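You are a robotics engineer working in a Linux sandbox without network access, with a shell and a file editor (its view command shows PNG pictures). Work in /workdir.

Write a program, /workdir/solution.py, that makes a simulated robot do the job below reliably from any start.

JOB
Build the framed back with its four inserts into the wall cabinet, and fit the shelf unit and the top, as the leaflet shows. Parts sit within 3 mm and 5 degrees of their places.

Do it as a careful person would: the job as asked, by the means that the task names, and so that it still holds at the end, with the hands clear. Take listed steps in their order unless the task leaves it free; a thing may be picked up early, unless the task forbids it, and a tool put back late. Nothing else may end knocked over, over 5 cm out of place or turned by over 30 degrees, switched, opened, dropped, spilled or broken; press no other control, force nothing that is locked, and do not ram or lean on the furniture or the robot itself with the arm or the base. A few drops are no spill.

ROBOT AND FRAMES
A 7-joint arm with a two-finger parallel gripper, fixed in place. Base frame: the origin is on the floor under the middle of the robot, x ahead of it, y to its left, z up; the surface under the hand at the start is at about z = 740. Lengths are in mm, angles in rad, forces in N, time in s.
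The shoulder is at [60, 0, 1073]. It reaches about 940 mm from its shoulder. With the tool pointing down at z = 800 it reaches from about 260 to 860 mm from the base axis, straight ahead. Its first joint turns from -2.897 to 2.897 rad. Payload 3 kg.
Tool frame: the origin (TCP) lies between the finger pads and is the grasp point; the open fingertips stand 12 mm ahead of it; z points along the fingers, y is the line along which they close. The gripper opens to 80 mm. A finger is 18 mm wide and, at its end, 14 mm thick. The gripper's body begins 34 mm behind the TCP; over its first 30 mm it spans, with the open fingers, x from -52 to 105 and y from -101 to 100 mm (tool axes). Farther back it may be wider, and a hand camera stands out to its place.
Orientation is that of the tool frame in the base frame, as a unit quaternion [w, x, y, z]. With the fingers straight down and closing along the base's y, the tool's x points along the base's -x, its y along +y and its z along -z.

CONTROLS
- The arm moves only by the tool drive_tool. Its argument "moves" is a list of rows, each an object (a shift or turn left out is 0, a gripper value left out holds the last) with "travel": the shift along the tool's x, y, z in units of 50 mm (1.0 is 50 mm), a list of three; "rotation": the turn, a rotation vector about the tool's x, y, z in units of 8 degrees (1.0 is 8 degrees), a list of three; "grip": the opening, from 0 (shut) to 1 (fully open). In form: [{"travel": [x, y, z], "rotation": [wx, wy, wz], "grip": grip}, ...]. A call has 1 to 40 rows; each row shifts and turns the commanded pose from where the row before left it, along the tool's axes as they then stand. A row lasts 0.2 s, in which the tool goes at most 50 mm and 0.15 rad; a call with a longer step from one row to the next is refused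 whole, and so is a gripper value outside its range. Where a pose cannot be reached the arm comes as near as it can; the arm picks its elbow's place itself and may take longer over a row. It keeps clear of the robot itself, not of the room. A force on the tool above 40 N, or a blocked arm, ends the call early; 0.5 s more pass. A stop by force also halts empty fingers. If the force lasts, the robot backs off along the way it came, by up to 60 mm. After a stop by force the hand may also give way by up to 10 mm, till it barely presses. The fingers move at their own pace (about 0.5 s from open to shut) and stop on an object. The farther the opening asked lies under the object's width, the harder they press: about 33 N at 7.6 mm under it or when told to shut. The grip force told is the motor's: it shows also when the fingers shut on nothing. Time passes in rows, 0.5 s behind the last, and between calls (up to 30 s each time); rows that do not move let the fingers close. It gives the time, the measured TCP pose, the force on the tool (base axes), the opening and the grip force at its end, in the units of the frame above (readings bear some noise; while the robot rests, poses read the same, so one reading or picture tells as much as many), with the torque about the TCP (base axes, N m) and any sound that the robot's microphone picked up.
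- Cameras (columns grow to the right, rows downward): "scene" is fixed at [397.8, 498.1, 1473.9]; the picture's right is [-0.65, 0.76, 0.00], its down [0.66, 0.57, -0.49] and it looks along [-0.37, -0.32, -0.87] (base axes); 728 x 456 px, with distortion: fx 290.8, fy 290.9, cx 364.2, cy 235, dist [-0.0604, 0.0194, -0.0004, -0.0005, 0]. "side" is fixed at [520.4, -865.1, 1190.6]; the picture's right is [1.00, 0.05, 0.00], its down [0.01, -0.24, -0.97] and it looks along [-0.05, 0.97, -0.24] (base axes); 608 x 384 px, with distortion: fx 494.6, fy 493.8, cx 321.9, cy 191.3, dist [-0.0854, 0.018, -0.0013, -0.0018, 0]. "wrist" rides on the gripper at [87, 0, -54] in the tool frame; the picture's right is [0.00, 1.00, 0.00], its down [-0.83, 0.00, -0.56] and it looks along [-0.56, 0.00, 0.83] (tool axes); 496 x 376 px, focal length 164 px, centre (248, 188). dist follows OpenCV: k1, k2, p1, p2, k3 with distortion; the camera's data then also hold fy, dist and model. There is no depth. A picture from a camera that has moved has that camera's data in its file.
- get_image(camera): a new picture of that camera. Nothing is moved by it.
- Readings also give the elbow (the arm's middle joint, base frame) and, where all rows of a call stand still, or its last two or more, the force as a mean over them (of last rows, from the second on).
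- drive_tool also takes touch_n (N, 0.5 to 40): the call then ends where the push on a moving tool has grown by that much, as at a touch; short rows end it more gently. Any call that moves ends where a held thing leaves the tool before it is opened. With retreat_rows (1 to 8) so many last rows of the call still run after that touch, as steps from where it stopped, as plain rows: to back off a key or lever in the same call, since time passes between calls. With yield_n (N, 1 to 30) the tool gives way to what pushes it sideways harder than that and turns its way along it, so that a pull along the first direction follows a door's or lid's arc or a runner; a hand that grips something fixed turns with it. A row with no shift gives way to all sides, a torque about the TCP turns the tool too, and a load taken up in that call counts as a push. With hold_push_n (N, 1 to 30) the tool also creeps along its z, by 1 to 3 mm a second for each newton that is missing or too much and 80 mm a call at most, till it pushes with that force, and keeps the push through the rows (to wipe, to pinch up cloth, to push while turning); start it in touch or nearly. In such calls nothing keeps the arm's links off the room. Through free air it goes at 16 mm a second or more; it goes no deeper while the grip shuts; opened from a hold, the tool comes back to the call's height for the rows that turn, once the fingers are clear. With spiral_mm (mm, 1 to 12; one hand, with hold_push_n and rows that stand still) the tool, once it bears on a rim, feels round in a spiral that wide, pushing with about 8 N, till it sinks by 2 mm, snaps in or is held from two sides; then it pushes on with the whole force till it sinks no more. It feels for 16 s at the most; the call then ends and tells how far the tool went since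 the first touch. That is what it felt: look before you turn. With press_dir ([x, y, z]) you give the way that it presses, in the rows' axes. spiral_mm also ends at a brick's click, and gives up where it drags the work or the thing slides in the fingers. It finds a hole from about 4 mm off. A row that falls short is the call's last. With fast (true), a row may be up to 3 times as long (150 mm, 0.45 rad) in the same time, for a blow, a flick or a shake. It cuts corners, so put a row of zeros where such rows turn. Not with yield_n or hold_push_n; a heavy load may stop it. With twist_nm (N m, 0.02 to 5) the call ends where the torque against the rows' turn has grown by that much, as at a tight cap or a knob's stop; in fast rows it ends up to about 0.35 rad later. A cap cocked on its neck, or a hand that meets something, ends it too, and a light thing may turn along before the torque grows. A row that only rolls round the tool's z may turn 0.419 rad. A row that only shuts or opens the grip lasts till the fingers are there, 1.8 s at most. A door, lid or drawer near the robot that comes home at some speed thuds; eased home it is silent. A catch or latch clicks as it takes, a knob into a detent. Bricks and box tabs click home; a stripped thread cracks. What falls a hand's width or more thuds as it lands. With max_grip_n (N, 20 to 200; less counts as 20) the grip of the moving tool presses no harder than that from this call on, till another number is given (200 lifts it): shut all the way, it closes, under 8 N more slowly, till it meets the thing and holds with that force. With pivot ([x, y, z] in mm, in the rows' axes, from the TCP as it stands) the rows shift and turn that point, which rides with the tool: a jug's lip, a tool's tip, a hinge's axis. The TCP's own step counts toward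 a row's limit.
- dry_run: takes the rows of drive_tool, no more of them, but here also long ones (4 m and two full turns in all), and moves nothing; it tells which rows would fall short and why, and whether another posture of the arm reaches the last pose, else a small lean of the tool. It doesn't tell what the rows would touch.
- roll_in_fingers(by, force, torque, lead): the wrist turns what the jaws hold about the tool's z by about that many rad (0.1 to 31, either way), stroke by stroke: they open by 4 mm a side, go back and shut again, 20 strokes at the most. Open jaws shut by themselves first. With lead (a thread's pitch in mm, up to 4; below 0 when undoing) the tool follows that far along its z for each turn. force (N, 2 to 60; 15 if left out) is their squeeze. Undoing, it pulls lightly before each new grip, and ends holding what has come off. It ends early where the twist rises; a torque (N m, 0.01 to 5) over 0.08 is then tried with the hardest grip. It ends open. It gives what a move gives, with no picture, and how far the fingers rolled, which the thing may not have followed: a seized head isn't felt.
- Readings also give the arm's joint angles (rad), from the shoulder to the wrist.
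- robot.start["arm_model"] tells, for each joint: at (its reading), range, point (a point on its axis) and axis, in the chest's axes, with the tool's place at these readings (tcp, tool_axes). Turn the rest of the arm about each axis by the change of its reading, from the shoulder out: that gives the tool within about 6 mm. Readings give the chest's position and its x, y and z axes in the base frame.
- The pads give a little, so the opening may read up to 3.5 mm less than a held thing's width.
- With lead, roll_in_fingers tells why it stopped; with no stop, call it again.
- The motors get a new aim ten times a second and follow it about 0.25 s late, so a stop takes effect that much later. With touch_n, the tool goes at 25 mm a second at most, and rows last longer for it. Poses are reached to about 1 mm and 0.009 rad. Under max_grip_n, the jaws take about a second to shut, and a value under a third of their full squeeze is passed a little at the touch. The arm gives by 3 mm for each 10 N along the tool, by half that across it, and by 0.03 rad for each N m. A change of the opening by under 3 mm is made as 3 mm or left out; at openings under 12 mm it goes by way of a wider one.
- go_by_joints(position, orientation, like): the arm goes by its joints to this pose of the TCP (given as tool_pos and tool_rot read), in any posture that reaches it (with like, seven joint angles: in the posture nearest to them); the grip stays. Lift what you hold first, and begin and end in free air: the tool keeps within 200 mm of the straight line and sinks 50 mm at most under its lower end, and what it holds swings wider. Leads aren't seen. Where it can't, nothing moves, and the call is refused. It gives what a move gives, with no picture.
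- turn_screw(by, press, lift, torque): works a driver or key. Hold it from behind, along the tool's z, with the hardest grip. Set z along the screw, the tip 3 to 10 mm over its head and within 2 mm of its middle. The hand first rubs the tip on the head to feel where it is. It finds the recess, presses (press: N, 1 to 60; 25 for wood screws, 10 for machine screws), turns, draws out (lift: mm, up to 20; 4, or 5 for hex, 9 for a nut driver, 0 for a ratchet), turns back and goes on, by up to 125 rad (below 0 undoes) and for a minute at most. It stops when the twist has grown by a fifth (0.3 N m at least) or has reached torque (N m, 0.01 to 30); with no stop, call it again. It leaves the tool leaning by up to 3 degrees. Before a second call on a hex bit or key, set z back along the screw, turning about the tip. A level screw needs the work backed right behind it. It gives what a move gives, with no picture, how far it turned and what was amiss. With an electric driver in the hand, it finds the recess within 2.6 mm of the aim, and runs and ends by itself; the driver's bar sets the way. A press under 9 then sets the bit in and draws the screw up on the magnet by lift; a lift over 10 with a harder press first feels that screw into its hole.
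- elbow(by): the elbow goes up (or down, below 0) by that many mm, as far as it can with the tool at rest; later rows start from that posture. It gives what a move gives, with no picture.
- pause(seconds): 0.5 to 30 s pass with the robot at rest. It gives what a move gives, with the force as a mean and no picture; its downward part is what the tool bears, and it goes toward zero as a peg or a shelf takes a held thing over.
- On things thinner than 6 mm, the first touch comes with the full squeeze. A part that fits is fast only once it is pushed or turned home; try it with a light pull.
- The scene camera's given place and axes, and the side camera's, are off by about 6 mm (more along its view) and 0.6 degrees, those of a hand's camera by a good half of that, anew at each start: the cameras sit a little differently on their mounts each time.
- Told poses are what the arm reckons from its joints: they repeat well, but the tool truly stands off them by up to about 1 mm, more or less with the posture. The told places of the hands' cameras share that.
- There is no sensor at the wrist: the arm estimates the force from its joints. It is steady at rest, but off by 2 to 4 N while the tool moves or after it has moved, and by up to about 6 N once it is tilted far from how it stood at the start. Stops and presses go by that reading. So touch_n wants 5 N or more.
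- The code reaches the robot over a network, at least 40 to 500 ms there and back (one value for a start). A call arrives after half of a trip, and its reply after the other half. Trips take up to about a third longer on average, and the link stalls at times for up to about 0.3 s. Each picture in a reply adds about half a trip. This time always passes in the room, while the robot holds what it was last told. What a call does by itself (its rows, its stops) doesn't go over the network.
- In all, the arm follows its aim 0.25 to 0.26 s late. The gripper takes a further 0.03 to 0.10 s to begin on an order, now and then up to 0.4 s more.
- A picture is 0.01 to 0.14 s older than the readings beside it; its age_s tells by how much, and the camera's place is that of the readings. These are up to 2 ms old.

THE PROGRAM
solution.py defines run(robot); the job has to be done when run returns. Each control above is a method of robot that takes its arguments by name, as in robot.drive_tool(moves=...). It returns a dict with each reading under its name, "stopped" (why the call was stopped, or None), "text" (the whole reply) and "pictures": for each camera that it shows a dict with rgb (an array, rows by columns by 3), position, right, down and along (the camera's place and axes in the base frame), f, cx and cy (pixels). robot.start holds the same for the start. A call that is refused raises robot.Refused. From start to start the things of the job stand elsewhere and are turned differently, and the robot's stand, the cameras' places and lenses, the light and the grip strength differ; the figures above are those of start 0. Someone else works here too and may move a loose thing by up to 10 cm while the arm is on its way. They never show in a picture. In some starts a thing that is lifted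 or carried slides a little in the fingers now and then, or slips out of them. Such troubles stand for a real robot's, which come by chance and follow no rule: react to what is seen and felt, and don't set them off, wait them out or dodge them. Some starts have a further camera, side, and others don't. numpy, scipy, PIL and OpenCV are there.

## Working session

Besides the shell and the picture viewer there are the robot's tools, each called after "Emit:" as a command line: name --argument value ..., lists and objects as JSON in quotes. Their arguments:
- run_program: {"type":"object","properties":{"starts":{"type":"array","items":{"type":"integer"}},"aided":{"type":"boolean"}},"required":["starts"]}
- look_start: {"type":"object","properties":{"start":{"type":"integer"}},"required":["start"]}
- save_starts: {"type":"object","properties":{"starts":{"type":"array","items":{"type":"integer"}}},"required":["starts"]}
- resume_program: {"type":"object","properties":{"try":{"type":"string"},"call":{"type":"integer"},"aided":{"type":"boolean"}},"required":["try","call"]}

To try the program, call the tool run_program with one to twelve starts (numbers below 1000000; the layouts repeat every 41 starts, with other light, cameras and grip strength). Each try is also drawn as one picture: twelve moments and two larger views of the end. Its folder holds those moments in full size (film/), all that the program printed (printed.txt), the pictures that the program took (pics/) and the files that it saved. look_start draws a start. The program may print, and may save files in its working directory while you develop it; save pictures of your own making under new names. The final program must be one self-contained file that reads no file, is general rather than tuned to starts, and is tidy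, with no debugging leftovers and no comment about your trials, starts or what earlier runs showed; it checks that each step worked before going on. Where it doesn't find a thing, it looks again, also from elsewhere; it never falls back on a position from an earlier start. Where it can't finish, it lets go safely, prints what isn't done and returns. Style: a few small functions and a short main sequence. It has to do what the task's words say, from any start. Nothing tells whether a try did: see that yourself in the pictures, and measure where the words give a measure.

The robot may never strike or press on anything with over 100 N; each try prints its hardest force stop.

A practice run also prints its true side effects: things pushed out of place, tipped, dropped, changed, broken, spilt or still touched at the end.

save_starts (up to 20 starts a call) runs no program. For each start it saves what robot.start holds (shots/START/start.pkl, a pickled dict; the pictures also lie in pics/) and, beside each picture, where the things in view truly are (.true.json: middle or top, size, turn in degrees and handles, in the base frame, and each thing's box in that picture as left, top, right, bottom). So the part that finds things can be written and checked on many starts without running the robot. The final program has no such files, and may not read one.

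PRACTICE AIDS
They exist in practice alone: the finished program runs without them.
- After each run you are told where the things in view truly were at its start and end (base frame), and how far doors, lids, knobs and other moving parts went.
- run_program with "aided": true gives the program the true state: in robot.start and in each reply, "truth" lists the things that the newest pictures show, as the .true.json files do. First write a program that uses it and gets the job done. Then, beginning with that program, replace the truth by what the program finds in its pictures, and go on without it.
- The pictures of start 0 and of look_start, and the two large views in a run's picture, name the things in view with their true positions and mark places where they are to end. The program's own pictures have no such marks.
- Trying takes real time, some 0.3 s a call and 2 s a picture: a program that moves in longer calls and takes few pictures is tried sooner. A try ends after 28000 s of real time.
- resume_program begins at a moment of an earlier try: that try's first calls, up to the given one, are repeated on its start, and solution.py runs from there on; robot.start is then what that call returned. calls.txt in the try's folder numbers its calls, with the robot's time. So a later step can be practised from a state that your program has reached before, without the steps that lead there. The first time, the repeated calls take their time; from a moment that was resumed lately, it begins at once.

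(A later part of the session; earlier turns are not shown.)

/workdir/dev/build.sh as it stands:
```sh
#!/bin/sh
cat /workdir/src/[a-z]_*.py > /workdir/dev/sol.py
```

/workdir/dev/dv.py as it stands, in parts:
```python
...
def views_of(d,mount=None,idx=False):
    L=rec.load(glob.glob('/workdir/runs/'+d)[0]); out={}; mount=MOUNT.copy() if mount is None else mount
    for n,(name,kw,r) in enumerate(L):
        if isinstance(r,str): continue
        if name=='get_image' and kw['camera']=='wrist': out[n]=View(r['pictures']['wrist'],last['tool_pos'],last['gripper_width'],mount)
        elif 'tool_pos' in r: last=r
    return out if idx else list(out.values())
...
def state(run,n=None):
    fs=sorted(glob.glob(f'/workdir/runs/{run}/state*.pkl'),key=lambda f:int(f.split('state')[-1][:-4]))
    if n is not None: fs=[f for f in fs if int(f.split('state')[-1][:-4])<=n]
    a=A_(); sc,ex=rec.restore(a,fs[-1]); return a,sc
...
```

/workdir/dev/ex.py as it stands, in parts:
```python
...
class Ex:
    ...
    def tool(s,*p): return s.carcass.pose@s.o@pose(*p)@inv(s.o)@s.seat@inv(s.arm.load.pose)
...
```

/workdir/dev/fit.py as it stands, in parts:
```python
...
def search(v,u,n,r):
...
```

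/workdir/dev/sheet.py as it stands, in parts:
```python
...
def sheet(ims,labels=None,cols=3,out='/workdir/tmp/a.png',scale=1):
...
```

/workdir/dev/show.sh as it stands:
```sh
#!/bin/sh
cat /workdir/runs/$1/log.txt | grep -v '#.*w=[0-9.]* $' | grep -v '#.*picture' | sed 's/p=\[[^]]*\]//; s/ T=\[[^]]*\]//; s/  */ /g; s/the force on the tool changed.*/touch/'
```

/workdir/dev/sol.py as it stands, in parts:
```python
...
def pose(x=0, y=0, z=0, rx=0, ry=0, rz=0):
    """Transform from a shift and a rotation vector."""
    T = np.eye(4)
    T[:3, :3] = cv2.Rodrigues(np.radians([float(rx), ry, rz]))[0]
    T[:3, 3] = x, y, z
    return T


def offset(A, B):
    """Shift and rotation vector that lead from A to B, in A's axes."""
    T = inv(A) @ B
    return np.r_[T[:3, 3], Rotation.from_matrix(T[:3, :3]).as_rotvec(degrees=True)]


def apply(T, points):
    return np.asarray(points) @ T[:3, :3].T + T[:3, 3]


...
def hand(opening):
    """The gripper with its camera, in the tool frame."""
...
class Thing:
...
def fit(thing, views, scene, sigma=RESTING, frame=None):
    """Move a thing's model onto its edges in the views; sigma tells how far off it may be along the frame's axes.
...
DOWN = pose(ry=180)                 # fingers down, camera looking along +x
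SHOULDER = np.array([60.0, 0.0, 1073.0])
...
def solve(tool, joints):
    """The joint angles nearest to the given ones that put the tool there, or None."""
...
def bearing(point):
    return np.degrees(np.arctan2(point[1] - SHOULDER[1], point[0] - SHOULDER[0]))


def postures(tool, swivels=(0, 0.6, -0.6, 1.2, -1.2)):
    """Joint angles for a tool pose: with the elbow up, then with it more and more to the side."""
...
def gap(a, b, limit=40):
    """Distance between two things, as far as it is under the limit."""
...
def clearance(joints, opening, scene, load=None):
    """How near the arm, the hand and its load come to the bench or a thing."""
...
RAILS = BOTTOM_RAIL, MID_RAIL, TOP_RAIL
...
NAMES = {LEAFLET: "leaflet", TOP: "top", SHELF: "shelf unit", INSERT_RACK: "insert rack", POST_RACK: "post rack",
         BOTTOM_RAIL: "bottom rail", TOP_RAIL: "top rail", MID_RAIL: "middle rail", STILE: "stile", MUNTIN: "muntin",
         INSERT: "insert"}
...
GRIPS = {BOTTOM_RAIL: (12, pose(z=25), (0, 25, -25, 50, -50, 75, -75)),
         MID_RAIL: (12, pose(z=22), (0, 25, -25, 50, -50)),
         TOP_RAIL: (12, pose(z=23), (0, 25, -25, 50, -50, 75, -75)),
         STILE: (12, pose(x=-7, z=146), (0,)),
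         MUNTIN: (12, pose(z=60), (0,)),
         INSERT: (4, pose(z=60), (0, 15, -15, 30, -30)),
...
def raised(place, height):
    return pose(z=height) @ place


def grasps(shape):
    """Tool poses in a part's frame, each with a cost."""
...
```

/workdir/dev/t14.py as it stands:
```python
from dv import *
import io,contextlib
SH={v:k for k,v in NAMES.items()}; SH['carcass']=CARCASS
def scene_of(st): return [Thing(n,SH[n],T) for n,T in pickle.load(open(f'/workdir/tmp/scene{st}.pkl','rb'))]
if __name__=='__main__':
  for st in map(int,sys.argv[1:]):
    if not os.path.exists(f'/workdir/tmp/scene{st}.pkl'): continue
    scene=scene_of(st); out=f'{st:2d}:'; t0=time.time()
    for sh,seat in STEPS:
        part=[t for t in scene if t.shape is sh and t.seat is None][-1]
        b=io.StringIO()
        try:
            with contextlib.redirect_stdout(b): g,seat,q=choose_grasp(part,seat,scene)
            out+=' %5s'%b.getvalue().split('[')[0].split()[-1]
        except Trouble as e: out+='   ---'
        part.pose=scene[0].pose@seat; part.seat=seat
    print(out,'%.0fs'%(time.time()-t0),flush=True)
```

```bash
cd /workdir && dev/show.sh 020_start3 | cut -c1-160 | sed -n 200,240p; cat dev/sheet.py; cat dev/dims.py | head -40
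```

```text
 fit middle rail 0.77 [-0. -0. 0.02 0.01 0. 0. ] 0.78 [ 0. -0.02 0.68 0.01 0.51 0.01]
 fit carcass 0.96 [-0.22 0.02 0.03 0. 0. -0.03] 0.96 [-0.26 -0. 0.12 -0. 0. -0.04]
 bot 0.00 [-0.1 0.3 -0.1] sti 0.00 [-0.4 0.6 -0.1] sti 0.00 [ 0.4 0.8 -0.1] mun 0.00 [ 0.1 0.6 -0. ] ins 0.00 [-0.2 1. 1. ] ins 0.00 [-0.1 0.5 1.2]
 at (0, 0, np.float64(92.0), 0) [ 0.26 1.01 92.21 -0.14 -0.03 -0.24] 
 at (0, 0, np.float64(89.0), 0) [ 0.13 0.86 89.31 -0.14 -0.03 -0.24] 
 #247 drive t=310.7 F=[0.9, -0.9, 1.2] w=12.1 stopped in row 3: touch
 at (0, 0, np.float64(72.0), 0) [ 0.2 1.04 80.17 -0.08 0.12 -0.24] STOP
 fit middle rail 0.78 [-0. 0.02 -0.04 0.01 0.02 -0.01] 0.79 [ 0. -0. 0.66 0.01 0.57 0. ]
 fit carcass 0.96 [-0.19 -0.11 -0.04 -0. 0. -0.01] 0.96 [-0.22 -0.13 -0.01 -0. 0. -0.02]
 bot 0.00 [-0.1 0.3 -0.1] sti 0.00 [-0.4 0.6 -0.1] sti 0.00 [ 0.4 0.8 -0.1] mun 0.00 [ 0.1 0.6 -0. ] ins 0.00 [-0.2 1. 1. ] ins 0.00 [-0.1 0.5 1.2]
 end [ 0.27 1.22 80.3 -0.14 0.07 -0.21]
! step 6 middle rail not seated
== state 249
real 294 s, waiting 266 s, 249 calls
import sys,pickle,numpy as np
from PIL import Image,ImageDraw
def sheet(ims,labels=None,cols=3,out='/workdir/tmp/a.png',scale=1):
    ims=[Image.fromarray(i) if isinstance(i,np.ndarray) else i for i in ims]
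    if scale!=1: ims=[i.resize((int(i.width*scale),int(i.height*scale)),Image.BICUBIC) for i in ims]
    W=max(i.width for i in ims);H=max(i.height for i in ims)
    o=Image.new('RGB',(W*min(cols,len(ims)),H*((len(ims)+cols-1)//cols)))
    for k,i in enumerate(ims):
        o.paste(i,(k%cols*W,k//cols*H))
        if labels: ImageDraw.Draw(o).text((k%cols*W+3,k//cols*H+3),str(labels[k]),fill=(255,255,0),font_size=16)
    o.save(out)
def V(run,i,st='*'):
    import glob
    return pickle.load(open(glob.glob(f'/workdir/runs/{run:03d}_start{st}/v{i:03d}.pkl')[0],'rb'))
if __name__=='__main__':
    run=int(sys.argv[1]); ids=[int(x) for x in sys.argv[4:]]
    sheet([V(run,i)['rgb'][:310] for i in ids],ids,int(sys.argv[2]),scale=float(sys.argv[3]))
from dv import *
def dims(shape,items,sym=(0,),anchor=(),sig=(1,1,1,.15,.15,.15)):
    """items: (view, pose, screens). Joint least squares on the planes of the shape."""
    keys={}; blocks=[]
    for v,P,screens in items:
        t=Thing('t',shape,P)
        if fit(t,[v],screens,sig)<.5: continue
        e=Edges(v,t,screens,t.pose); err,w,_=e.errors(.8)
        rows=[]
        for ed,J in zip(e.edge,e.jacobian):
            k=np.flatnonzero(shape.edge==ed)[0]; p=shape.points[k]; r={}
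            for a in range(3):
                if a!=shape.axis[k]:
                    s=np.sign(p[a]) if a in sym else 1
                    r[keys.setdefault(('xyz'[a],round(float(p[a]*s),1)),len(keys))]=J[a]*s
            rows.append(r)
        blocks.append((rows,e.jacobian,err,w,offset(t.pose,P)))
    n=len(keys); H=np.eye(n)/3**2; g=np.zeros(n)
    for k in anchor:
        if k in keys: H[keys[k],keys[k]]+=1e6
    for rows,J,err,w,o in blocks:
        A=np.zeros((len(rows),n))
        for i,r in enumerate(rows):
            for k,x in r.items(): A[i,k]=x
        C=np.linalg.inv(J.T*w@J+np.diag(1/np.square(sig))); B=A.T*w@J
        H+=A.T*w@A-B@C@B.T; g+=A.T@(w*err)-B@C@(J.T@(w*err)+o/np.square(sig))
    x=np.linalg.solve(H,g); sd=np.sqrt(np.diag(np.linalg.inv(H)))
    print(len(blocks),'views:',' '.join('%s%g→%.2f±%.2f'%(*k,k[1]+x[i],sd[i]) for k,i in sorted(keys.items())))
if __name__=='__main__':
    from t7 import load
    from t14 import scene_of
    for group in (range(0,12),range(12,24),range(24,40)):
        items=[]
        for st in group:
            L=load(st)
            if L: sc=scene_of(st); items+=[(v,L[1],sc[1:]) for v in L[0]]
        dims(CARCASS,items,anchor=[('z',14.0),('y',60.0)])
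    class A: pass
    a=A(); a.mount=MOUNT.copy(); scene,_=rec.restore(a,'/workdir/runs/018_start1/state29.pkl')
    dims(CARCASS,[(v,scene[0].pose,scene[1:]) for v in views_of('018_start1',a.mount)[4:]],anchor=[('z',14.0),('y',60.0)])
```

```bash
cd /workdir && dev/build.sh && cat > dev/t15.py <<'EOF'
from t14 import *
for st in range(40):
    if not os.path.exists(f'/workdir/tmp/scene{st}.pkl'): print(st,'none'); continue
    sc=scene_of(st); out=f'{st:2d}'
    for t in sc:
        if t.name in('carcass','top','shelf unit','insert rack','post rack','bottom rail','middle rail','top rail'):
            m=t.middle; yaw=np.degrees(np.arctan2(t.pose[1,0],t.pose[0,0]))
            out+=' %s %3d/%3d/%4d'%(t.name[:2]+t.name.split()[-1][:1],norm((m-SHOULDER)[:2]),bearing(m),(yaw-bearing(m)+180)%360-180)
    R=[t for t in sc if t.shape in RAILS]
    out+=' gaps '+' '.join('%d'%min(gap(r,o,60) for o in sc if o is not r) for r in R)
    print(out)
EOF
cd dev && python t15.py
```

```text
 0 cac 427/ 34/ -79 tot 720/ 40/-149 shu 742/ 20/  21 inr 552/  8/ 126 por 537/ 78/-122 bor 506/ 57/ 164 mir 508/ 63/ 160 tor 567/ 68/ -19 gaps 27 30 34
 1 cac 413/ 49/ -87 tot 692/ 44/  38 shu 712/ 19/  -5 inr 498/ 17/ 117 por 598/ 86/-131 bor 592/ 67/ -19 mir 595/ 74/ 150 tor 612/ 79/ -31 gaps 18 37 17
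 2 cac 619/ 39/ -87 tot 839/ 37/ -98 shu 862/ 16/ -80 inr 678/ 15/ 119 por 668/ 71/-116 bor 514/ 68/  62 mir 658/ 59/ -15 tor 728/ 64/ -15 gaps 19 38 25
 3 cac 465/ 31/ -81 tot 790/ 37/  17 shu 761/  7/ -55 inr 582/  4/ -49 por 512/ 73/-118 bor 546/ 53/  -9 mir 545/ 57/ 166 tor 517/ 64/ 155 gaps 21 28 29
 4 cac 585/ 56/-101 tot 842/ 49/  67 shu 756/ 27/-173 inr 571/ 26/ -71 por 707/ 83/-128 bor 782/ 88/ 144 mir 655/ 74/ -16 tor 721/ 78/ -34 gaps 48 25 19
 5 cac 492/ 55/  80 tot 783/ 49/-148 shu 647/ 25/  25 inr 477/ 22/ 112 por 633/ 89/-134 bor 593/ 75/ -33 mir 612/ 78/ 146 tor 606/ 83/ -36 gaps 20 20 23
 6 cac 557/ 48/  66 tot 848/ 46/-134 shu 783/ 24/ -65 inr 588/ 22/ 112 por 676/ 80/-125 bor 665/ 66/ -20 mir 702/ 68/ -24 tor 675/ 73/ -31 gaps 19 19 29
 7 cac 577/ 44/ -89 tot 875/ 39/ 177 shu 793/ 19/  -4 inr 611/ 17/ 117 por 649/ 77/-122 bor 608/ 64/ -21 mir 642/ 66/ 157 tor 637/ 71/ -24 gaps 23 23 23
 8 cac 438/ 42/ -88 tot 643/ 43/ -88 shu 678/ 20/ -45 inr 523/ 12/ 122 por 567/ 82/-127 bor 508/ 65/ 156 mir 555/ 70/ 149 tor 620/ 72/ -29 gaps 25 31 26
 9 cac 484/ 48/ -86 tot 663/ 47/ -93 shu 657/ 23/ -58 inr 498/ 17/ 117 por 599/ 86/-131 bor 372/ 54/  87 mir 548/ 77/ -33 tor 574/ 79/ 146 gaps 44 17 17
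10 cac 484/ 48/ -98 tot 722/ 46/ -75 shu 740/ 16/-168 inr 497/ 17/ -62 por 598/ 86/-131 bor 584/ 68/ 152 mir 613/ 72/ 147 tor 616/ 77/ -31 gaps 22 29 29
11 cac 441/ 48/  80 tot 717/ 41/-157 shu 798/ 22/ -48 inr 543/ 19/ 115 por 636/ 83/-128 bor 619/ 68/ -27 mir 629/ 72/ -27 tor 629/ 75/ -29 gaps 17 16 16
12 cac 468/ 47/ -87 tot 683/ 47/ -93 shu 665/ 21/ -80 inr 498/ 17/ -62 por 598/ 86/-131 bor 578/ 68/ -28 mir 585/ 74/ -29 tor 624/ 75/ -31 gaps 27 20 20
13 cac 646/ 35/ -81 tot 802/ 36/ -81 shu 843/ 17/ -65 inr 704/ 12/ 122 por 649/ 67/-112 bor 712/ 52/  -8 mir 523/ 40/ -90 tor 671/ 61/ -14 gaps 26 26 21
14 cac 542/ 54/  55 tot 742/ 49/ -95 shu 763/ 25/  21 inr 571/ 26/ -71 por 706/ 84/-128 bor 660/ 73/ 150 mir 641/ 78/ 146 tor 715/ 78/ -29 gaps 23 19 19
15 cac 486/ 38/ -81 tot 653/ 38/ -83 shu 714/ 13/ -47 inr 551/  8/ 126 por 538/ 78/-123 bor 546/ 60/ -20 mir 546/ 66/ -22 tor 611/ 67/ -24 gaps 27 25 25
16 cac 500/ 55/ -99 tot 687/ 50/  98 shu 640/ 25/ -61 inr 477/ 22/ 112 por 632/ 89/-134 bor 409/ 68/  79 mir 648/ 74/ -31 tor 625/ 81/ -36 gaps 20 38 38
17 cac 505/ 38/ -68 tot 819/ 39/ -19 shu 773/ 15/ -59 inr 593/ 11/ -56 por 581/ 75/-120 bor 579/ 59/ 165 mir 547/ 64/ 160 tor 579/ 67/ -18 gaps 22 19 19
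18 cac 489/ 46/  94 tot 808/ 45/  49 shu 696/ 23/ -67 inr 542/ 20/ -65 por 637/ 83/-128 bor 625/ 66/ -16 mir 604/ 73/ -22 tor 621/ 78/ 148 gaps 38 36 20
19 none
20 cac 572/ 35/ -97 tot 762/ 35/ -80 shu 846/ 11/ -22 inr 662/  9/ 124 por 602/ 68/-113 bor 455/ 63/-109 mir 646/ 56/  -9 tor 677/ 60/ 163 gaps 12 40 30
21 cac 612/ 43/-100 tot 812/ 42/ -89 shu 860/ 17/ -52 inr 654/ 19/ 115 por 692/ 74/-119 bor 683/ 61/ 160 mir 717/ 64/ -20 tor 693/ 68/ -25 gaps 28 26 26
22 cac 447/  0/ -94 tot 644/ -1/ -93 shu 669/-29/ -72 inr 504/-32/ -57 por 557/ 39/-128 bor 334/  6/-103 mir 538/ 25/ 152 tor 565/ 29/ -29 gaps 43 36 18
23 cac 522/ 42/ -84 tot 688/ 42/ -85 shu 761/ 14/ -68 inr 566/ 15/ 119 por 607/ 79/-124 bor 810/ 42/  92 mir 533/ 67/  -2 tor 627/ 71/ 153 gaps 42 24 24
24 cac 491/ 60/  70 tot 769/ 53/-140 shu 748/ 27/ -59 inr 510/ 30/ 104 por 704/ 89/-134 bor 621/ 76/ 145 mir 665/ 79/ 144 tor 684/ 84/ -43 gaps 30 37 21
25 cac 447/ 35/ -90 tot 682/ 38/ -87 shu 772/ 22/  25 inr 552/  8/ -53 por 538/ 78/-123 bor 546/ 61/  -3 mir 659/ 80/ -41 tor 533/ 69/ 150 gaps 27 44 27
26 cac 484/ 38/ -92 tot 787/ 42/   7 shu 713/ 21/  97 inr 593/ 11/ 123 por 580/ 75/-120 bor 584/ 59/ 162 mir 567/ 63/ -18 tor 597/ 66/ -19 gaps 18 18 21
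27 none
28 none
29 cac 601/ 42/ -83 tot 776/ 42/  90 shu 757/ 18/ -53 inr 566/ 15/ 119 por 608/ 79/-124 bor 595/ 65/ 173 mir 687/ 86/ 134 tor 600/ 74/ 148 gaps 38 60 18
30 cac 588/ 39/  99 tot 757/ 38/ -79 shu 796/ 18/-157 inr 634/ 13/ 121 por 624/ 73/-118 bor 622/ 56/ -13 mir 646/ 61/ -18 tor 631/ 65/ -17 gaps 19 24 24
31 cac 509/ 50/ -91 tot 694/ 47/ -92 shu 703/ 25/  72 inr 543/ 19/ 114 por 637/ 83/-128 bor 629/ 68/ 152 mir 618/ 73/ 155 tor 654/ 77/ -28 gaps 17 17 16
32 cac 448/ 63/-111 tot 608/ 56/ -95 shu 708/ 33/  39 inr 413/ 26/ -71 por 636/ 96/-140 bor 512/100/-144 mir 619/ 88/ 127 tor 618/ 79/ 145 gaps 8 24 35
33 none
34 cac 523/ 37/ 103 tot 772/ 39/ -70 shu 735/ 16/ -62 inr 592/ 11/ -56 por 580/ 75/-120 bor 577/ 59/ 168 mir 729/ 80/ 164 tor 629/ 64/ 156 gaps 35 55 23
35 cac 581/ 34/ -72 tot 892/ 36/ 137 shu 885/ 15/ -95 inr 704/ 12/ 122 por 648/ 67/-111 bor 655/ 54/ -11 mir 710/ 57/ 167 tor 662/ 62/ -11 gaps 31 24 15
36 cac 578/ 48/ -90 tot 744/ 47/ -92 shu 757/ 26/ -86 inr 589/ 22/ 112 por 677/ 80/-125 bor 844/ 81/ -41 mir 763/ 67/ 154 tor 630/ 66/ -23 gaps 60 51 31
37 cac 495/ 50/-153 tot 633/ 32/-123 shu 506/  7/ -93 inr 333/ 13/  76 por 776/ 64/-154 bor 870/ 63/ 132 mir 684/ 58/ -55 tor 748/ 57/ -60 gaps 9 21 24
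38 cac 477/ 38/ -82 tot 637/ 38/ -77 shu 686/ 18/  19 inr 552/  8/ 126 por 537/ 78/-123 bor 568/ 62/ 160 mir 685/ 81/ -42 tor 623/ 68/ 156 gaps 57 60 20
39 cac 525/ 39/ -82 tot 783/ 39/-165 shu 747/ 16/ -40 inr 593/ 11/ 123 por 581/ 75/-120 bor 578/ 59/ -14 mir 591/ 63/ -18 tor 594/ 66/ 159 gaps 24 16 16
```

```bash
cd /workdir/dev && cat hand.py | head -30; cat > t16.py <<'EOF'
from t14 import *
def diag(tool,heights,opening,scene):
    out=[]
    for joints in postures(tool):
        way=[joints]
        for h in heights[::-1]:
            way.append(solve(raised(tool,h),way[-1]))
            if way[-1] is None: out.append('x%d'%h); break
        else:
            out.append('r%.0f m%.2f'%(min(clearance(q,opening,scene) for q in way),min(np.minimum(q-JOINT_LOW,JOINT_HIGH-q).min() for q in way)))
    return out
st,k=int(sys.argv[1]),int(sys.argv[2]); scene=scene_of(st)
for i,(sh,seat) in enumerate(STEPS):
    part=[t for t in scene if t.shape is sh and t.seat is None][-1]
    if i==k:
        others=[t for t in scene if t is not part]; op=GRIPS[sh][0]+SLACK
        print(part.name,norm((part.middle-SHOULDER)[:2]))
        for c,g in sorted(grasps(sh),key=lambda g:g[0])[:int(sys.argv[3])]:
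            print(offset(DOWN,g).round(),diag(part.pose@g,(120,50),op,others)[:2],diag(scene[0].pose@seat@g,(225-seat[2,3],100-seat[2,3]/2),op,others)[:2])
        break
    part.pose=scene[0].pose@seat; part.seat=seat
EOF
python t16.py 4 1 8; python t16.py 16 1 8; python t16.py 11 6 6; python t16.py 29 7 8; python t16.py 7 0 6
```

```text
from kin import *; from geo import *; from sheet import *
import itertools
H=[(-22,22,-102,102,-50,-34),(-32,32,-102,102,-100,-50),(-53,-25,-25,25,-98,-48),(70,112,-16,16,-82,-42),(30,80,-6,6,-105,-60),
 (-9,9,40,55,-6,12),(-10.5,10.5,40,61,-20,-6),(-10.5,10.5,40,67,-34,-20),(-9,9,-55,-40,-6,12),(-10.5,10.5,-61,-40,-20,-6),(-10.5,10.5,-67,-40,-34,-20)]
L=[]
for s in range(40):
    d=start(s); T=franka(d['arm_model']['at'])[-1]
    for cam in ('scene','side'):
        c=d['pictures'][cam]; P=T[:3,3]+[-20,0,50]; z=(P-c['position'])@c['along']; u=proj(c,P)[0]; r=c['f']/z*130
        if z>0 and r*.6<u[0]<c['rgb'].shape[1]-r*.6 and r*.5<u[1]<c['rgb'].shape[0]-r*.5:
            dv=(P-c['position']);dv/=np.linalg.norm(dv); L.append((r,s,cam,u,dv))
L.sort(key=lambda x:-x[0]); ims=[];lab=[]
sel=[l for l in L if abs(l[4][1])>.93][:4]+[l for l in L if l[4][0]<-.25][:2]+[l for l in L if l[4][0]>.6][:2]
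for r,s,cam,u,dv in sel:
    d=start(s); c=d['pictures'][cam]; T=franka(d['arm_model']['at'])[-1]; z=220/r
    im=cv2.warpAffine(c['rgb'],np.array([[z,0,220-z*u[0]],[0,z,220-z*u[1]]]),(440,440),flags=cv2.INTER_CUBIC)
    for b in H:
        C=np.array(list(itertools.product(b[0:2],b[2:4],b[4:6]))); p=(proj(c,C@T[:3,:3].T+T[:3,3])-.5-u)*z+220
        for i in range(8):
            for k in (1,2,4):
                if not i&k: cv2.line(im,tuple(p[i].astype(int)),tuple(p[i|k].astype(int)),(0,255,0),1)
    ims.append(im);lab.append(f'{s}{cam}')
sheet(ims,lab,4)
stile 772.2931200996603
[   7.    0. -146.    0.    0.    0.] ['r14 m0.06'] ['r-1 m0.92', 'r-1 m0.92']
[   7.    0. -146.   -0.   -0. -180.] ['r14 m0.75', 'r14 m0.73'] ['r-1 m0.05', 'r-1 m0.09']
[   7.    0. -146.    0.  -12.    0.] [] ['r4 m0.86', 'r4 m0.85']
[   7.    0. -146.    0.   12.    0.] ['r12 m0.07', 'r12 m0.18'] ['r-3 m1.00', 'r-3 m1.01']
[   7.    0. -146.  -19.   -0. -179.] ['r12 m0.84', 'r12 m0.80'] ['r-3 m0.01', 'r-3 m0.14']
[   7.    0. -146.   19.    0. -179.] ['x120', 'x50'] ['r4 m0.20', 'r4 m0.14']
[   7.    0. -146.    0.  -24.    0.] [] ['r2 m0.84', 'r2 m0.81']
[   7.    0. -146.    0.   24.    0.] ['r10 m0.08', 'r10 m0.21'] ['r-8 m1.10', 'r-8 m1.12']
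stile 692.5812556893
[   7.    0. -146.    0.    0.    0.] ['r14 m0.07'] ['r-1 m0.60', 'r-1 m0.60']
[   7.    0. -146.   -0.   -0. -180.] ['r14 m1.06', 'r14 m1.02'] ['r-1 m0.06', 'x199']
[   7.    0. -146.    0.  -12.    0.] ['x120'] ['r4 m0.56', 'r4 m0.55']
[   7.    0. -146.    0.   12.    0.] ['r12 m0.04', 'r12 m0.18'] ['r-3 m0.68', 'r-3 m0.68']
[   7.    0. -146.  -19.   -0. -179.] ['r12 m1.11', 'r12 m1.05'] ['x87']
[   7.    0. -146.   19.    0. -179.] ['r14 m0.97', 'r14 m0.95'] ['r4 m0.22', 'r4 m0.34']
[   7.    0. -146.    0.  -24.    0.] [] ['r2 m0.55', 'r2 m0.54']
[   7.    0. -146.    0.   24.    0.] ['r10 m0.09', 'r10 m0.22'] ['r-8 m0.77', 'r-8 m0.78']
middle rail 629.6551900796721
[ -0.   0. -22.   0.   0.   0.] ['r-2 m0.98', 'r-2 m0.95'] ['r6 m0.57', 'r6 m0.58']
[  -0.    0.  -22.   -0.   -0. -180.] ['r-2 m0.96', 'r-2 m0.95'] ['r6 m0.34', 'r6 m0.17']
[ -0.   0. -22.   0. -12.   0.] ['r-4 m0.82', 'r-15 m0.88'] ['r-7 m0.57', 'r-7 m0.56']
[ -0.   0. -22.   0.  12.   0.] ['r-4 m0.92', 'r-4 m0.87'] ['r7 m0.61', 'r7 m0.62']
[  -0.    0.  -22.  -19.   -0. -179.] ['r-4 m0.88', 'r-4 m0.87'] ['r-7 m0.07', 'x130']
[  -0.    0.  -22.   19.    0. -179.] ['r-4 m0.82', 'r-15 m0.88'] ['r7 m0.57', 'r7 m0.55']
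shelf unit 757.5511007849086
[ 67.   0. -88.  -0.   0. -90.] ['r-11 m0.88', 'r-11 m0.85'] ['r21 m1.02', 'r21 m1.03']
[ 67.   0. -88.   0.   0.  90.] ['r-11 m0.07', 'r-11 m0.20'] ['r20 m0.37', 'r20 m0.46']
[ 67.  20. -88.  -0.   0. -90.] ['r-11 m0.83', 'r-11 m0.80'] ['r17 m1.10', 'r17 m1.11']
[ 67.  20. -88.   0.   0.  90.] ['r-11 m0.08', 'r-11 m0.20'] ['r24 m0.38', 'r24 m0.47']
[ 67. -20. -88.  -0.   0. -90.] ['r-9 m0.94', 'r-9 m0.90'] ['r10 m0.94', 'r10 m0.95']
[ 67. -20. -88.   0.   0.  90.] ['r-9 m0.06', 'r-9 m0.19'] ['r10 m0.37', 'r10 m0.43']
bottom rail 608.763374652303
[ -0.   0. -25.   0.   0.   0.] ['r-33 m1.02', 'r-33 m1.01'] ['r6 m0.51', 'r6 m0.22']
[  -0.    0.  -25.   -0.   -0. -180.] ['r-11 m0.86', 'r-21 m1.01'] ['r6 m0.73', 'r6 m0.73']
[ -0.   0. -25.   0. -12.   0.] ['r-32 m0.77', 'r-32 m0.82'] ['r4 m0.14', 'r4 m0.32']
[ -0.   0. -25.   0.  12.   0.] ['r-34 m0.97', 'r-34 m0.93'] ['r4 m0.72', 'r4 m0.54']
[  -0.    0.  -25.  -19.   -0. -179.] ['r-16 m0.79', 'r-16 m0.93'] ['r4 m0.74', 'r4 m0.74']
[  -0.    0.  -25.   19.    0. -179.] ['r-15 m0.77', 'r-21 m0.83'] ['r4 m0.74', 'r4 m0.75']
```

```bash
cd /workdir/dev && cat > top.py <<'EOF'
from t14 import *
def plan_view(scene,hands=(),s=0.5):
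    im=np.full((int(1250*s),int(1100*s),3),40,'u1')
    px=lambda P:np.c_[(P[:,0]+100)*s,(1000-P[:,1])*s].round().astype('i4')
    B=[(apply(t.pose,list(itertools.product(*b))),t) for t in scene for b in t.shape.hull]
    for C,t in sorted(B,key=lambda c:c[0][:,2].max()):
        h=C[:,2].max()-BENCH; cv2.fillConvexPoly(im,cv2.convexHull(px(C)),(int(90+min(h,200)*.8),int(160-min(h,200)*.5),70))
    for T,op in hands:
        for b in hand(op).hull: cv2.polylines(im,[cv2.convexHull(px(apply(T,list(itertools.product(*b)))))],True,(120,200,255))
    cv2.circle(im,tuple(px(SHOULDER[None])[0]),int(796*s),(255,255,255)); cv2.circle(im,tuple(px(SHOULDER[None])[0]),5,(255,255,255))
    return im
if __name__=='__main__':
    S=list(map(int,sys.argv[1:])); sheet([plan_view(scene_of(s),s=.42) for s in S],S,4)
EOF
python top.py 4 7 21 23 24 29 35 37
```

```text
(no output)
```

View /workdir/tmp/a.png

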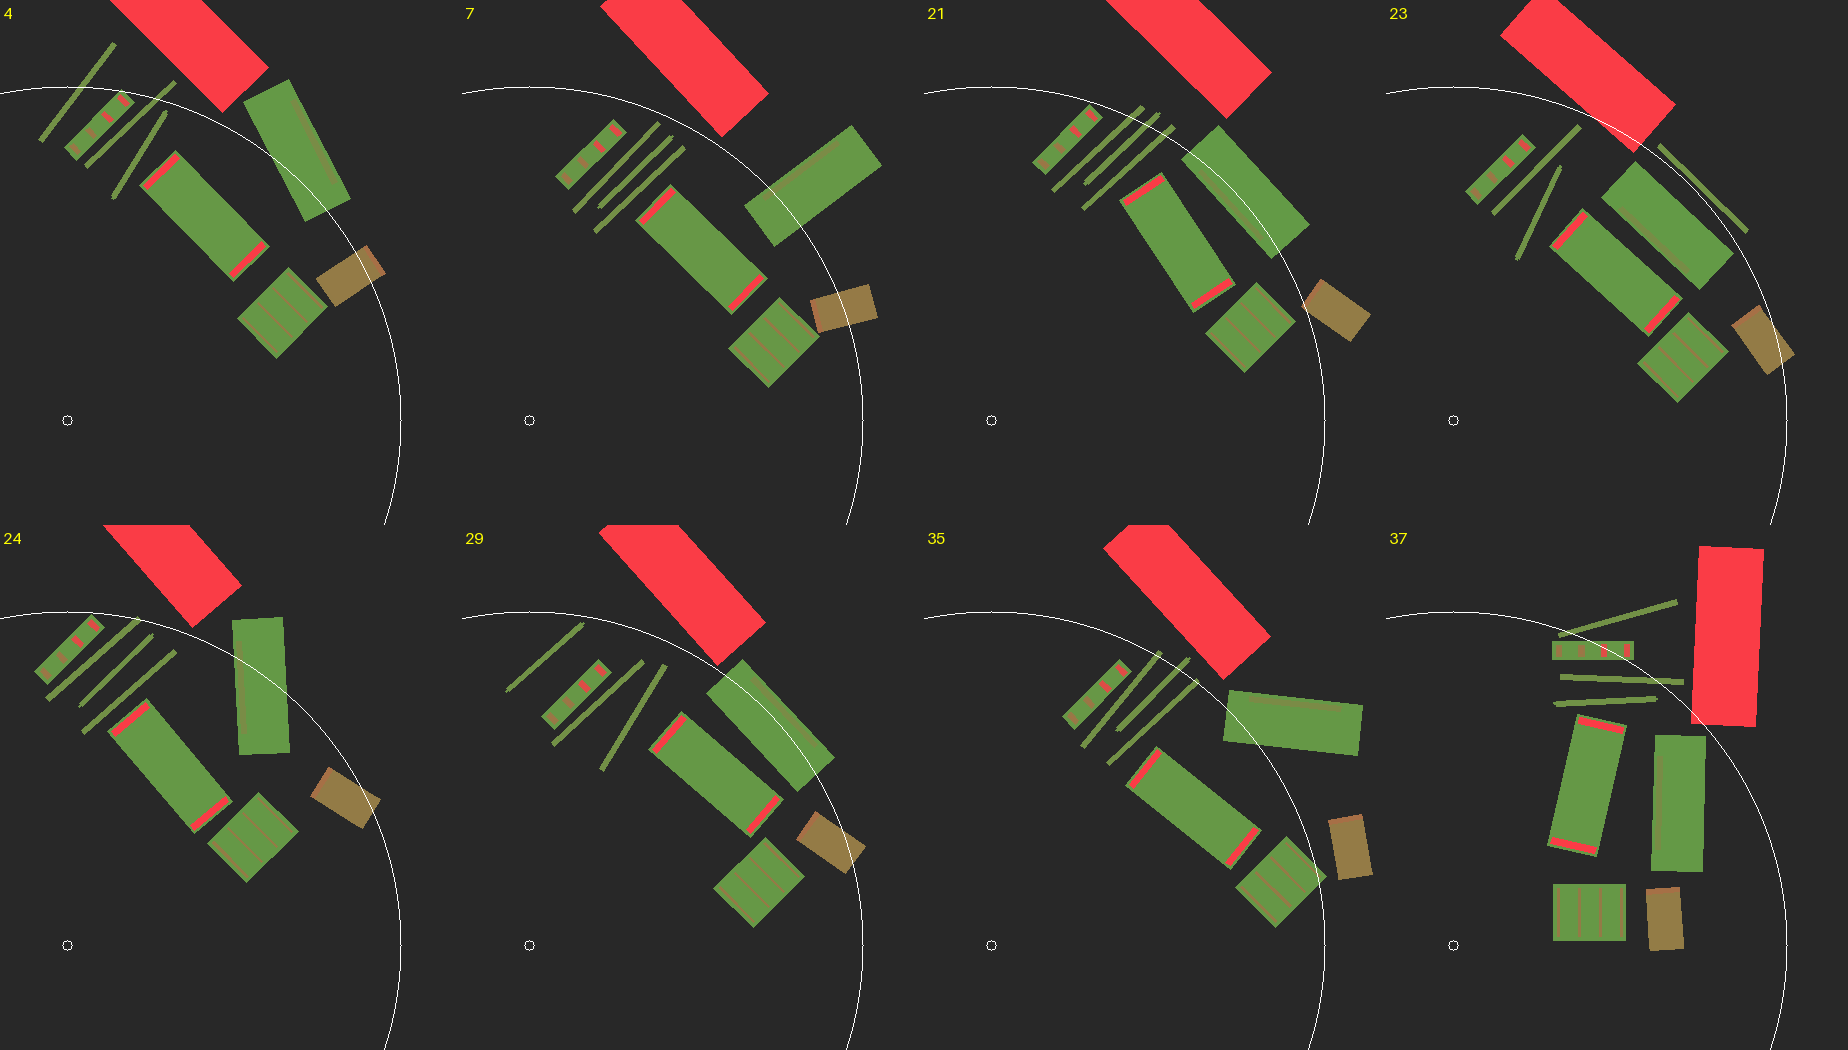

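```bash
cd /workdir
cd dev && cat > t17.py <<'EOF'
from dv import *
import re
def held_items(run):
    """(step, shape, view, nominal in-hand pose) for every picture with a load"""
    a,sc=state(run); vs=views_of(run,a.mount,True); out=[]; on=False
    SH={v:k for k,v in NAMES.items()}
    for l in open(f'/workdir/runs/{run}/log.txt'):
        nums=lambda s:[float(x) for x in re.findall(r'-?\d+\.?\d*',s)]
        if l.startswith('STEP'): step=int(l.split()[1]); sh=SH[' '.join(l.split()[2:])]; on=False
        if l.strip().startswith('grasp'): g=DOWN@pose(*nums(l.split('[')[1]))
        if l.strip().startswith('gripped'): H=inv(g@pose(*nums(l.split('[')[1]))); on=True
        if on and l.strip().endswith('picture'):
            v=vs[int(l.split()[0][1:])]; out.append((step,sh,v,H,int(l.split()[0][1:])))
        if on and re.search(r'#\d+ drive.* w=(\S+)',l) and float(re.search(r' w=(\S+)',l)[1])>GRIPS[sh][0]+3: on=False
    return out
if __name__=='__main__':
  for run in sys.argv[1:]:
    for step,sh,v,H,n in held_items(run):
        if sh in RAILS: continue
        P=v.tool@H; F=P.copy(); F[:3,3]=v.tool[:3,3]; out=''
        for dz in (0,-4,-8,-12,-16):
            t=Thing('t',sh,P@pose(z=dz)); s=fit(t,[v],[],(.3,.5,2,.3,1.5,.3),F); o=offset(F,t.pose@inv(P)@F)
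            out+=' | %.2f %5.1f %4.1f'%(s,o[2],o[4])
        print(run[-7:],step,NAMES[sh][:3],n,out)
EOF
python t17.py 021_start5 021_start2 021_start3 | cut -c1-130
```

```text
_start5 1 sti 77  | 0.86   0.4  0.2 | 0.83  -2.7  0.2 | 0.80  -8.4  0.2 | 0.81 -12.8  0.0 | 0.80 -16.8  0.1
_start5 1 sti 80  | 0.79   0.3  2.0 | 0.78  -2.0  1.6 | 0.75  -7.7  2.1 | 0.74 -11.4  2.1 | 0.74 -15.4  1.3
_start5 1 sti 87  | 0.84   0.2 -0.3 | 0.81  -2.8  0.0 | 0.78  -8.4 -0.0 | 0.78 -11.3  0.1 | 0.79 -15.8 -0.4
_start5 2 sti 107  | 0.90   0.2  0.0 | 0.87  -3.5  0.6 | 0.85  -8.3  0.2 | 0.85 -12.8  0.3 | 0.85 -15.5  0.4
_start5 2 sti 110  | 0.84   0.5  0.0 | 0.83  -3.3  0.3 | 0.80  -8.4  0.1 | 0.81 -14.1  1.3 | 0.81 -15.4  0.7
_start5 2 sti 117  | 0.94  -0.0 -0.1 | 0.92  -2.4 -0.5 | 0.91  -8.4  0.1 | 0.91 -11.3 -0.5 | 0.91 -15.1 -0.3
_start5 3 mun 138  | 0.67   0.2 -0.3 | 0.71  -5.6 -0.0 | 0.74  -9.5 -0.2 | 0.82 -14.5 -0.2 | 0.84 -18.5 -0.8
_start5 3 mun 141  | 0.73  -0.7  0.6 | 0.77  -5.3  1.1 | 0.75  -7.5  1.0 | 0.73 -13.3  1.2 | 0.79 -17.3  0.8
_start5 3 mun 154  | 0.68   0.5  0.8 | 0.67  -4.9  0.3 | 0.74  -7.0  0.8 | 0.81 -14.0  1.0 | 0.81 -16.2  0.3
_start5 3 mun 157  | 0.68   0.7 -0.1 | 0.65  -4.1  0.1 | 0.75  -7.6  0.5 | 0.82 -13.9  0.4 | 0.81 -16.0  0.4
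_start5 3 mun 166  | 0.59   0.5 -0.3 | 0.55  -5.2  0.1 | 0.55  -8.4  0.0 | 0.52 -11.6  0.3 | 0.56 -19.1  0.2
_start5 3 mun 169  | 0.54   0.7  0.1 | 0.66  -4.3  0.5 | 0.65  -9.2  0.7 | 0.68 -11.5  0.7 | 0.64 -16.9 -0.2
_start5 3 mun 178  | 0.50   1.5 -0.5 | 0.62  -4.8 -0.4 | 0.64 -10.7 -0.5 | 0.65 -12.5 -0.1 | 0.65 -16.5  0.7
_start5 3 mun 181  | 0.70   1.2  0.6 | 0.63  -2.2  0.4 | 0.79  -9.7  0.8 | 0.82 -12.8  0.3 | 0.83 -16.0 -0.3
_start5 3 mun 190  | 0.48   1.6 -0.2 | 0.63  -5.2 -0.0 | 0.65 -10.2 -0.5 | 0.66 -12.4  0.1 | 0.64 -15.4  0.7
_start5 3 mun 193  | 0.57   0.3  0.6 | 0.56  -3.6  0.5 | 0.70  -9.9  0.7 | 0.69 -13.6 -1.2 | 0.71 -16.2 -0.4
_start5 3 mun 202  | 0.51   2.0 -0.3 | 0.68  -4.3  0.6 | 0.71 -10.0 -0.3 | 0.72 -12.1  0.1 | 0.74 -17.0  0.2
_start5 3 mun 205  | 0.60   0.6 -0.1 | 0.70  -4.5  0.2 | 0.77  -9.6  0.2 | 0.74 -13.3 -0.8 | 0.78 -17.0 -0.0
_start2 1 sti 78  | 0.84  -0.1  0.6 | 0.84  -4.0 -0.1 | 0.83  -7.5 -1.5 | 0.83 -11.1 -1.6 | 0.85 -16.3 -0.8
_start2 1 sti 81  | 0.87  -0.1  0.1 | 0.86  -2.6  1.1 | 0.84  -9.4  0.6 | 0.84 -13.6  1.2 | 0.85 -16.8  0.7
_start2 1 sti 88  | 0.88  -0.0  0.7 | 0.88  -2.7  0.6 | 0.86  -7.1 -0.2 | 0.85 -11.8  0.3 | 0.87 -16.2 -0.1
_start2 2 sti 108  | 0.93   0.7 -0.0 | 0.90  -4.1  1.0 | 0.88  -8.6  0.2 | 0.88 -11.5  0.2 | 0.88 -15.7 -0.2
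_start2 2 sti 111  | 0.92   0.7 -0.0 | 0.90  -3.7  0.4 | 0.88  -8.7 -0.0 | 0.87 -12.5 -0.3 | 0.85 -15.1  0.2
_start2 2 sti 118  | 0.95   0.8  0.6 | 0.93  -3.6  1.1 | 0.91  -8.4  0.7 | 0.90 -11.5  0.5 | 0.89 -15.0  0.8
_start2 3 mun 139  | 0.85   0.4  0.7 | 0.84  -0.8  0.6 | 0.79  -7.8  1.8 | 0.77 -11.9  0.3 | 0.76 -16.1  0.9
_start2 3 mun 142  | 0.84   0.2 -0.9 | 0.79  -3.2 -1.5 | 0.82  -6.3 -1.4 | 0.77 -12.0 -1.3 | 0.75 -13.6 -1.1
_start2 3 mun 147  | 0.78   0.6 -1.3 | 0.78  -3.1 -1.4 | 0.81  -7.4 -1.8 | 0.77 -11.6 -1.7 | 0.77 -16.0 -1.0
_start2 4 ins 168  | 0.74  -0.7 -0.4 | 0.74  -4.1  0.3 | 0.72  -6.7 -0.3 | 0.66 -10.2 -0.2 | 0.56 -13.9 -0.1
_start2 4 ins 171  | 0.72  -0.2  0.3 | 0.74  -3.4  0.4 | 0.72  -6.6 -0.3 | 0.68  -9.8 -0.4 | 0.64 -14.7 -0.1
_start2 4 ins 178  | 0.77  -2.3  0.7 | 0.78  -5.0 -0.0 | 0.76  -7.6 -0.3 | 0.74 -10.2 -0.6 | 0.72 -13.9 -0.5
_start2 4 ins 181  | 0.70  -2.1  0.9 | 0.69  -3.4 -0.5 | 0.73  -7.1 -0.2 | 0.71  -9.6 -0.4 | 0.65 -13.2 -0.1
_start2 4 ins 190  | 0.79  -2.7  1.0 | 0.80  -4.6  0.4 | 0.73  -6.7 -0.1 | 0.76  -9.5 -0.4 | 0.74 -10.3 -1.4
_start2 4 ins 193  | 0.79  -3.1  1.5 | 0.77  -4.9  0.7 | 0.75  -7.5  0.5 | 0.77  -9.3 -0.0 | 0.76 -10.3 -1.1
_start2 4 ins 200  | 0.73  -2.4  1.0 | 0.67  -5.0  0.7 | 0.69  -7.8  0.3 | 0.69 -10.6 -0.6 | 0.68 -14.4  0.3
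_start2 4 ins 203  | 0.75  -2.4  0.6 | 0.76  -5.3  0.4 | 0.77  -7.8 -0.2 | 0.77 -10.8 -0.6 | 0.73 -13.6 -1.0
_start2 4 ins 210  | 0.76  -3.5  1.3 | 0.78  -7.0  1.0 | 0.82 -11.3  0.5 | 0.81 -11.8  0.3 | 0.77 -15.5 -0.3
_start2 4 ins 213  | 0.69  -0.5 -0.1 | 0.70  -5.8  0.8 | 0.82 -11.3  0.8 | 0.83 -12.3 -0.3 | 0.81 -15.2 -0.7
_start2 4 ins 218  | 0.67   0.5 -0.1 | 0.78  -6.3  1.0 | 0.83 -10.7  1.4 | 0.82 -11.8  0.4 | 0.79 -15.1  0.3
_start2 4 ins 225  | 0.79  -3.7  1.1 | 0.81  -6.8  0.8 | 0.81  -9.1  0.3 | 0.83 -11.8 -0.4 | 0.85 -16.3 -0.1
_start2 4 ins 228  | 0.83  -4.1  1.9 | 0.84  -6.7  1.5 | 0.84  -8.8  0.8 | 0.84 -10.9  0.3 | 0.84 -13.6 -0.1
_start2 4 ins 235  | 0.75  -3.6  1.2 | 0.71  -6.4  0.7 | 0.75  -8.3  0.3 | 0.65 -10.5 -0.1 | 0.69 -16.3  0.5
_start2 4 ins 238  | 0.71  -0.5  0.4 | 0.77  -5.9  0.8 | 0.77 -10.0  0.8 | 0.85 -15.4  1.2 | 0.85 -16.5  0.3
_start2 4 ins 245  | 0.80  -2.5  1.2 | 0.82  -5.4  0.8 | 0.80  -8.1  0.4 | 0.83 -10.7 -0.2 | 0.80 -14.8 -0.4
_start2 4 ins 248  | 0.71  -0.9  0.6 | 0.71  -7.1  1.1 | 0.75  -9.7  0.8 | 0.79 -15.3  1.4 | 0.76 -16.5  0.4
_start2 4 ins 255  | 0.81  -3.6  2.0 | 0.81  -6.2  1.2 | 0.83  -8.5  0.9 | 0.83 -12.0 -0.3 | 0.81 -16.0  0.2
_start2 4 ins 258  | 0.71  -4.0  1.4 | 0.77  -6.4  0.7 | 0.77  -8.5  0.3 | 0.76 -10.3 -0.1 | 0.60 -16.4  0.1
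_start2 4 ins 265  | 0.79  -2.2  1.1 | 0.80  -5.1  0.8 | 0.81  -7.9  0.4 | 0.81 -12.0  0.6 | 0.79 -14.4  1.1
_start2 4 ins 268  | 0.60  -2.4  0.7 | 0.69  -4.6  1.0 | 0.70  -9.0  0.9 | 0.69 -12.6  0.8 | 0.59 -16.2  0.4
_start3 1 sti 77  | 0.90  -0.2 -0.2 | 0.87  -4.1  0.4 | 0.85  -8.8 -0.3 | 0.86 -11.6  0.3 | 0.85 -15.4 -0.4
_start3 1 sti 80  | 0.85  -0.0 -0.1 | 0.84  -3.5 -0.7 | 0.81  -8.8 -0.0 | 0.83 -11.3 -0.5 | 0.80 -14.9 -0.3
_start3 1 sti 87  | 0.91  -0.0  0.1 | 0.90  -3.1  0.2 | 0.87  -8.8  0.1 | 0.88 -11.4  0.3 | 0.87 -15.6 -0.0
_start3 2 sti 107  | 0.90  -0.5  0.0 | 0.89  -2.9  0.9 | 0.85  -9.3  0.4 | 0.85 -11.9  0.3 | 0.85 -16.3 -0.2
_start3 2 sti 110  | 0.92  -0.5 -1.0 | 0.90  -3.3 -0.8 | 0.88 -10.0 -1.4 | 0.87 -13.2 -0.9 | 0.87 -15.4 -0.9
_start3 2 sti 117  | 0.93  -0.5 -0.5 | 0.92  -3.5  0.0 | 0.89  -8.9  0.4 | 0.88 -11.8  0.2 | 0.88 -14.9  0.3
_start3 3 mun 138  | 0.83  -0.0  0.1 | 0.84  -0.7 -0.2 | 0.72  -8.3  0.5 | 0.69 -11.9  0.4 | 0.67 -16.5  0.6
_start3 3 mun 141  | 0.79  -0.1 -1.9 | 0.78  -3.0 -1.5 | 0.74  -6.5 -2.1 | 0.69 -12.0 -1.6 | 0.70 -16.7 -2.1
_start3 3 mun 146  | 0.84   0.6 -1.7 | 0.83  -0.6 -0.9 | 0.71  -8.3 -1.1 | 0.68 -11.9 -0.9 | 0.67 -16.5 -0.7
_start3 4 ins 167  | 0.82  -0.0 -0.3 | 0.84  -2.8 -1.5 | 0.81  -7.8 -0.5 | 0.78 -13.0 -0.7 | 0.75 -17.1 -0.7
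_start3 4 ins 170  | 0.81   0.3 -0.1 | 0.82  -3.8 -0.1 | 0.81  -7.7 -0.1 | 0.81 -11.7  0.1 | 0.82 -16.2 -0.1
_start3 4 ins 175  | 0.78   0.2 -0.1 | 0.76  -4.1  0.3 | 0.74  -8.0  0.3 | 0.74 -11.9  0.4 | 0.74 -15.7  0.5
_start3 4 ins 178  | 0.82  -0.2 -0.1 | 0.83  -3.9 -0.3 | 0.81  -8.0 -0.3 | 0.80 -12.7 -0.4 | 0.79 -16.4 -0.3
_start3 4 ins 183  | 0.33   0.1  0.4 | 0.41  -3.9  0.6 | 0.40  -7.5  0.8 | 0.36 -11.8  0.6 | 0.32 -15.4  0.4
_start3 5 ins 204  | 0.81   1.4  1.0 | 0.80  -4.0  0.4 | 0.81  -8.1  0.3 | 0.83 -10.6  1.4 | 0.83 -14.4  1.2
_start3 5 ins 207  | 0.67   0.4  0.3 | 0.69  -3.7  0.2 | 0.63  -8.0 -0.1 | 0.67 -12.3 -0.4 | 0.74 -15.5 -0.9
_start3 5 ins 216  | 0.78   0.0 -0.7 | 0.77  -4.1 -0.8 | 0.62  -7.6  0.5 | 0.66 -11.4  0.7 | 0.72 -15.2 -0.6
_start3 5 ins 219  | 0.74  -0.0  0.0 | 0.73  -4.0 -0.0 | 0.74  -7.8  0.2 | 0.72 -12.1 -0.0 | 0.73 -17.2  0.3
_start3 5 ins 228  | 0.68   0.1 -0.3 | 0.66  -4.0 -0.3 | 0.65  -7.9 -0.3 | 0.65 -11.9 -0.4 | 0.71 -18.0  0.0
_start3 5 ins 231  | 0.52   1.0  0.6 | 0.47  -4.1 -0.1 | 0.47  -8.0 -0.0 | 0.50 -12.0 -0.1 | 0.52 -17.7  0.4
_start3 5 ins 240  | 0.64   0.0  0.0 | 0.63  -4.0 -0.0 | 0.63  -8.0 -0.0 | 0.64 -12.0 -0.0 | 0.63 -16.3  0.0
_start3 5 ins 243  | 0.51   0.1  0.1 | 0.54  -3.1  0.5 | 0.56  -8.4 -0.5 | 0.58 -12.0 -0.3 | 0.59 -16.0 -0.2
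_start3 5 ins 252  | 0.66   0.1 -0.4 | 0.65  -3.9 -0.4 | 0.61  -7.9 -0.5 | 0.62 -11.9 -0.5 | 0.67 -17.0 -0.3
_start3 5 ins 255  | 0.63   0.1  0.1 | 0.62  -4.3 -0.3 | 0.62  -7.9 -0.1 | 0.65 -11.9 -0.1 | 0.67 -16.7  0.4
_start3 5 ins 264  | 0.57   0.1 -0.4 | 0.56  -3.9 -0.4 | 0.58  -7.9 -0.4 | 0.56 -11.9 -0.4 | 0.55 -16.8 -0.2
_start3 5 ins 267  | 0.57  -0.0  0.1 | 0.57  -3.4  0.6 | 0.61  -8.2 -0.4 | 0.63 -10.6  0.9 | 0.65 -17.1 -0.9
_start3 5 ins 276  | 0.66   0.0 -0.1 | 0.63  -4.4 -0.5 | 0.68  -8.0 -0.2 | 0.69 -12.0 -0.3 | 0.73 -16.9 -0.2
_start3 5 ins 279  | 0.53   0.1  0.1 | 0.49  -4.1  0.0 | 0.54  -8.0  0.2 | 0.57 -12.0  0.3 | 0.61 -16.6  0.4
```

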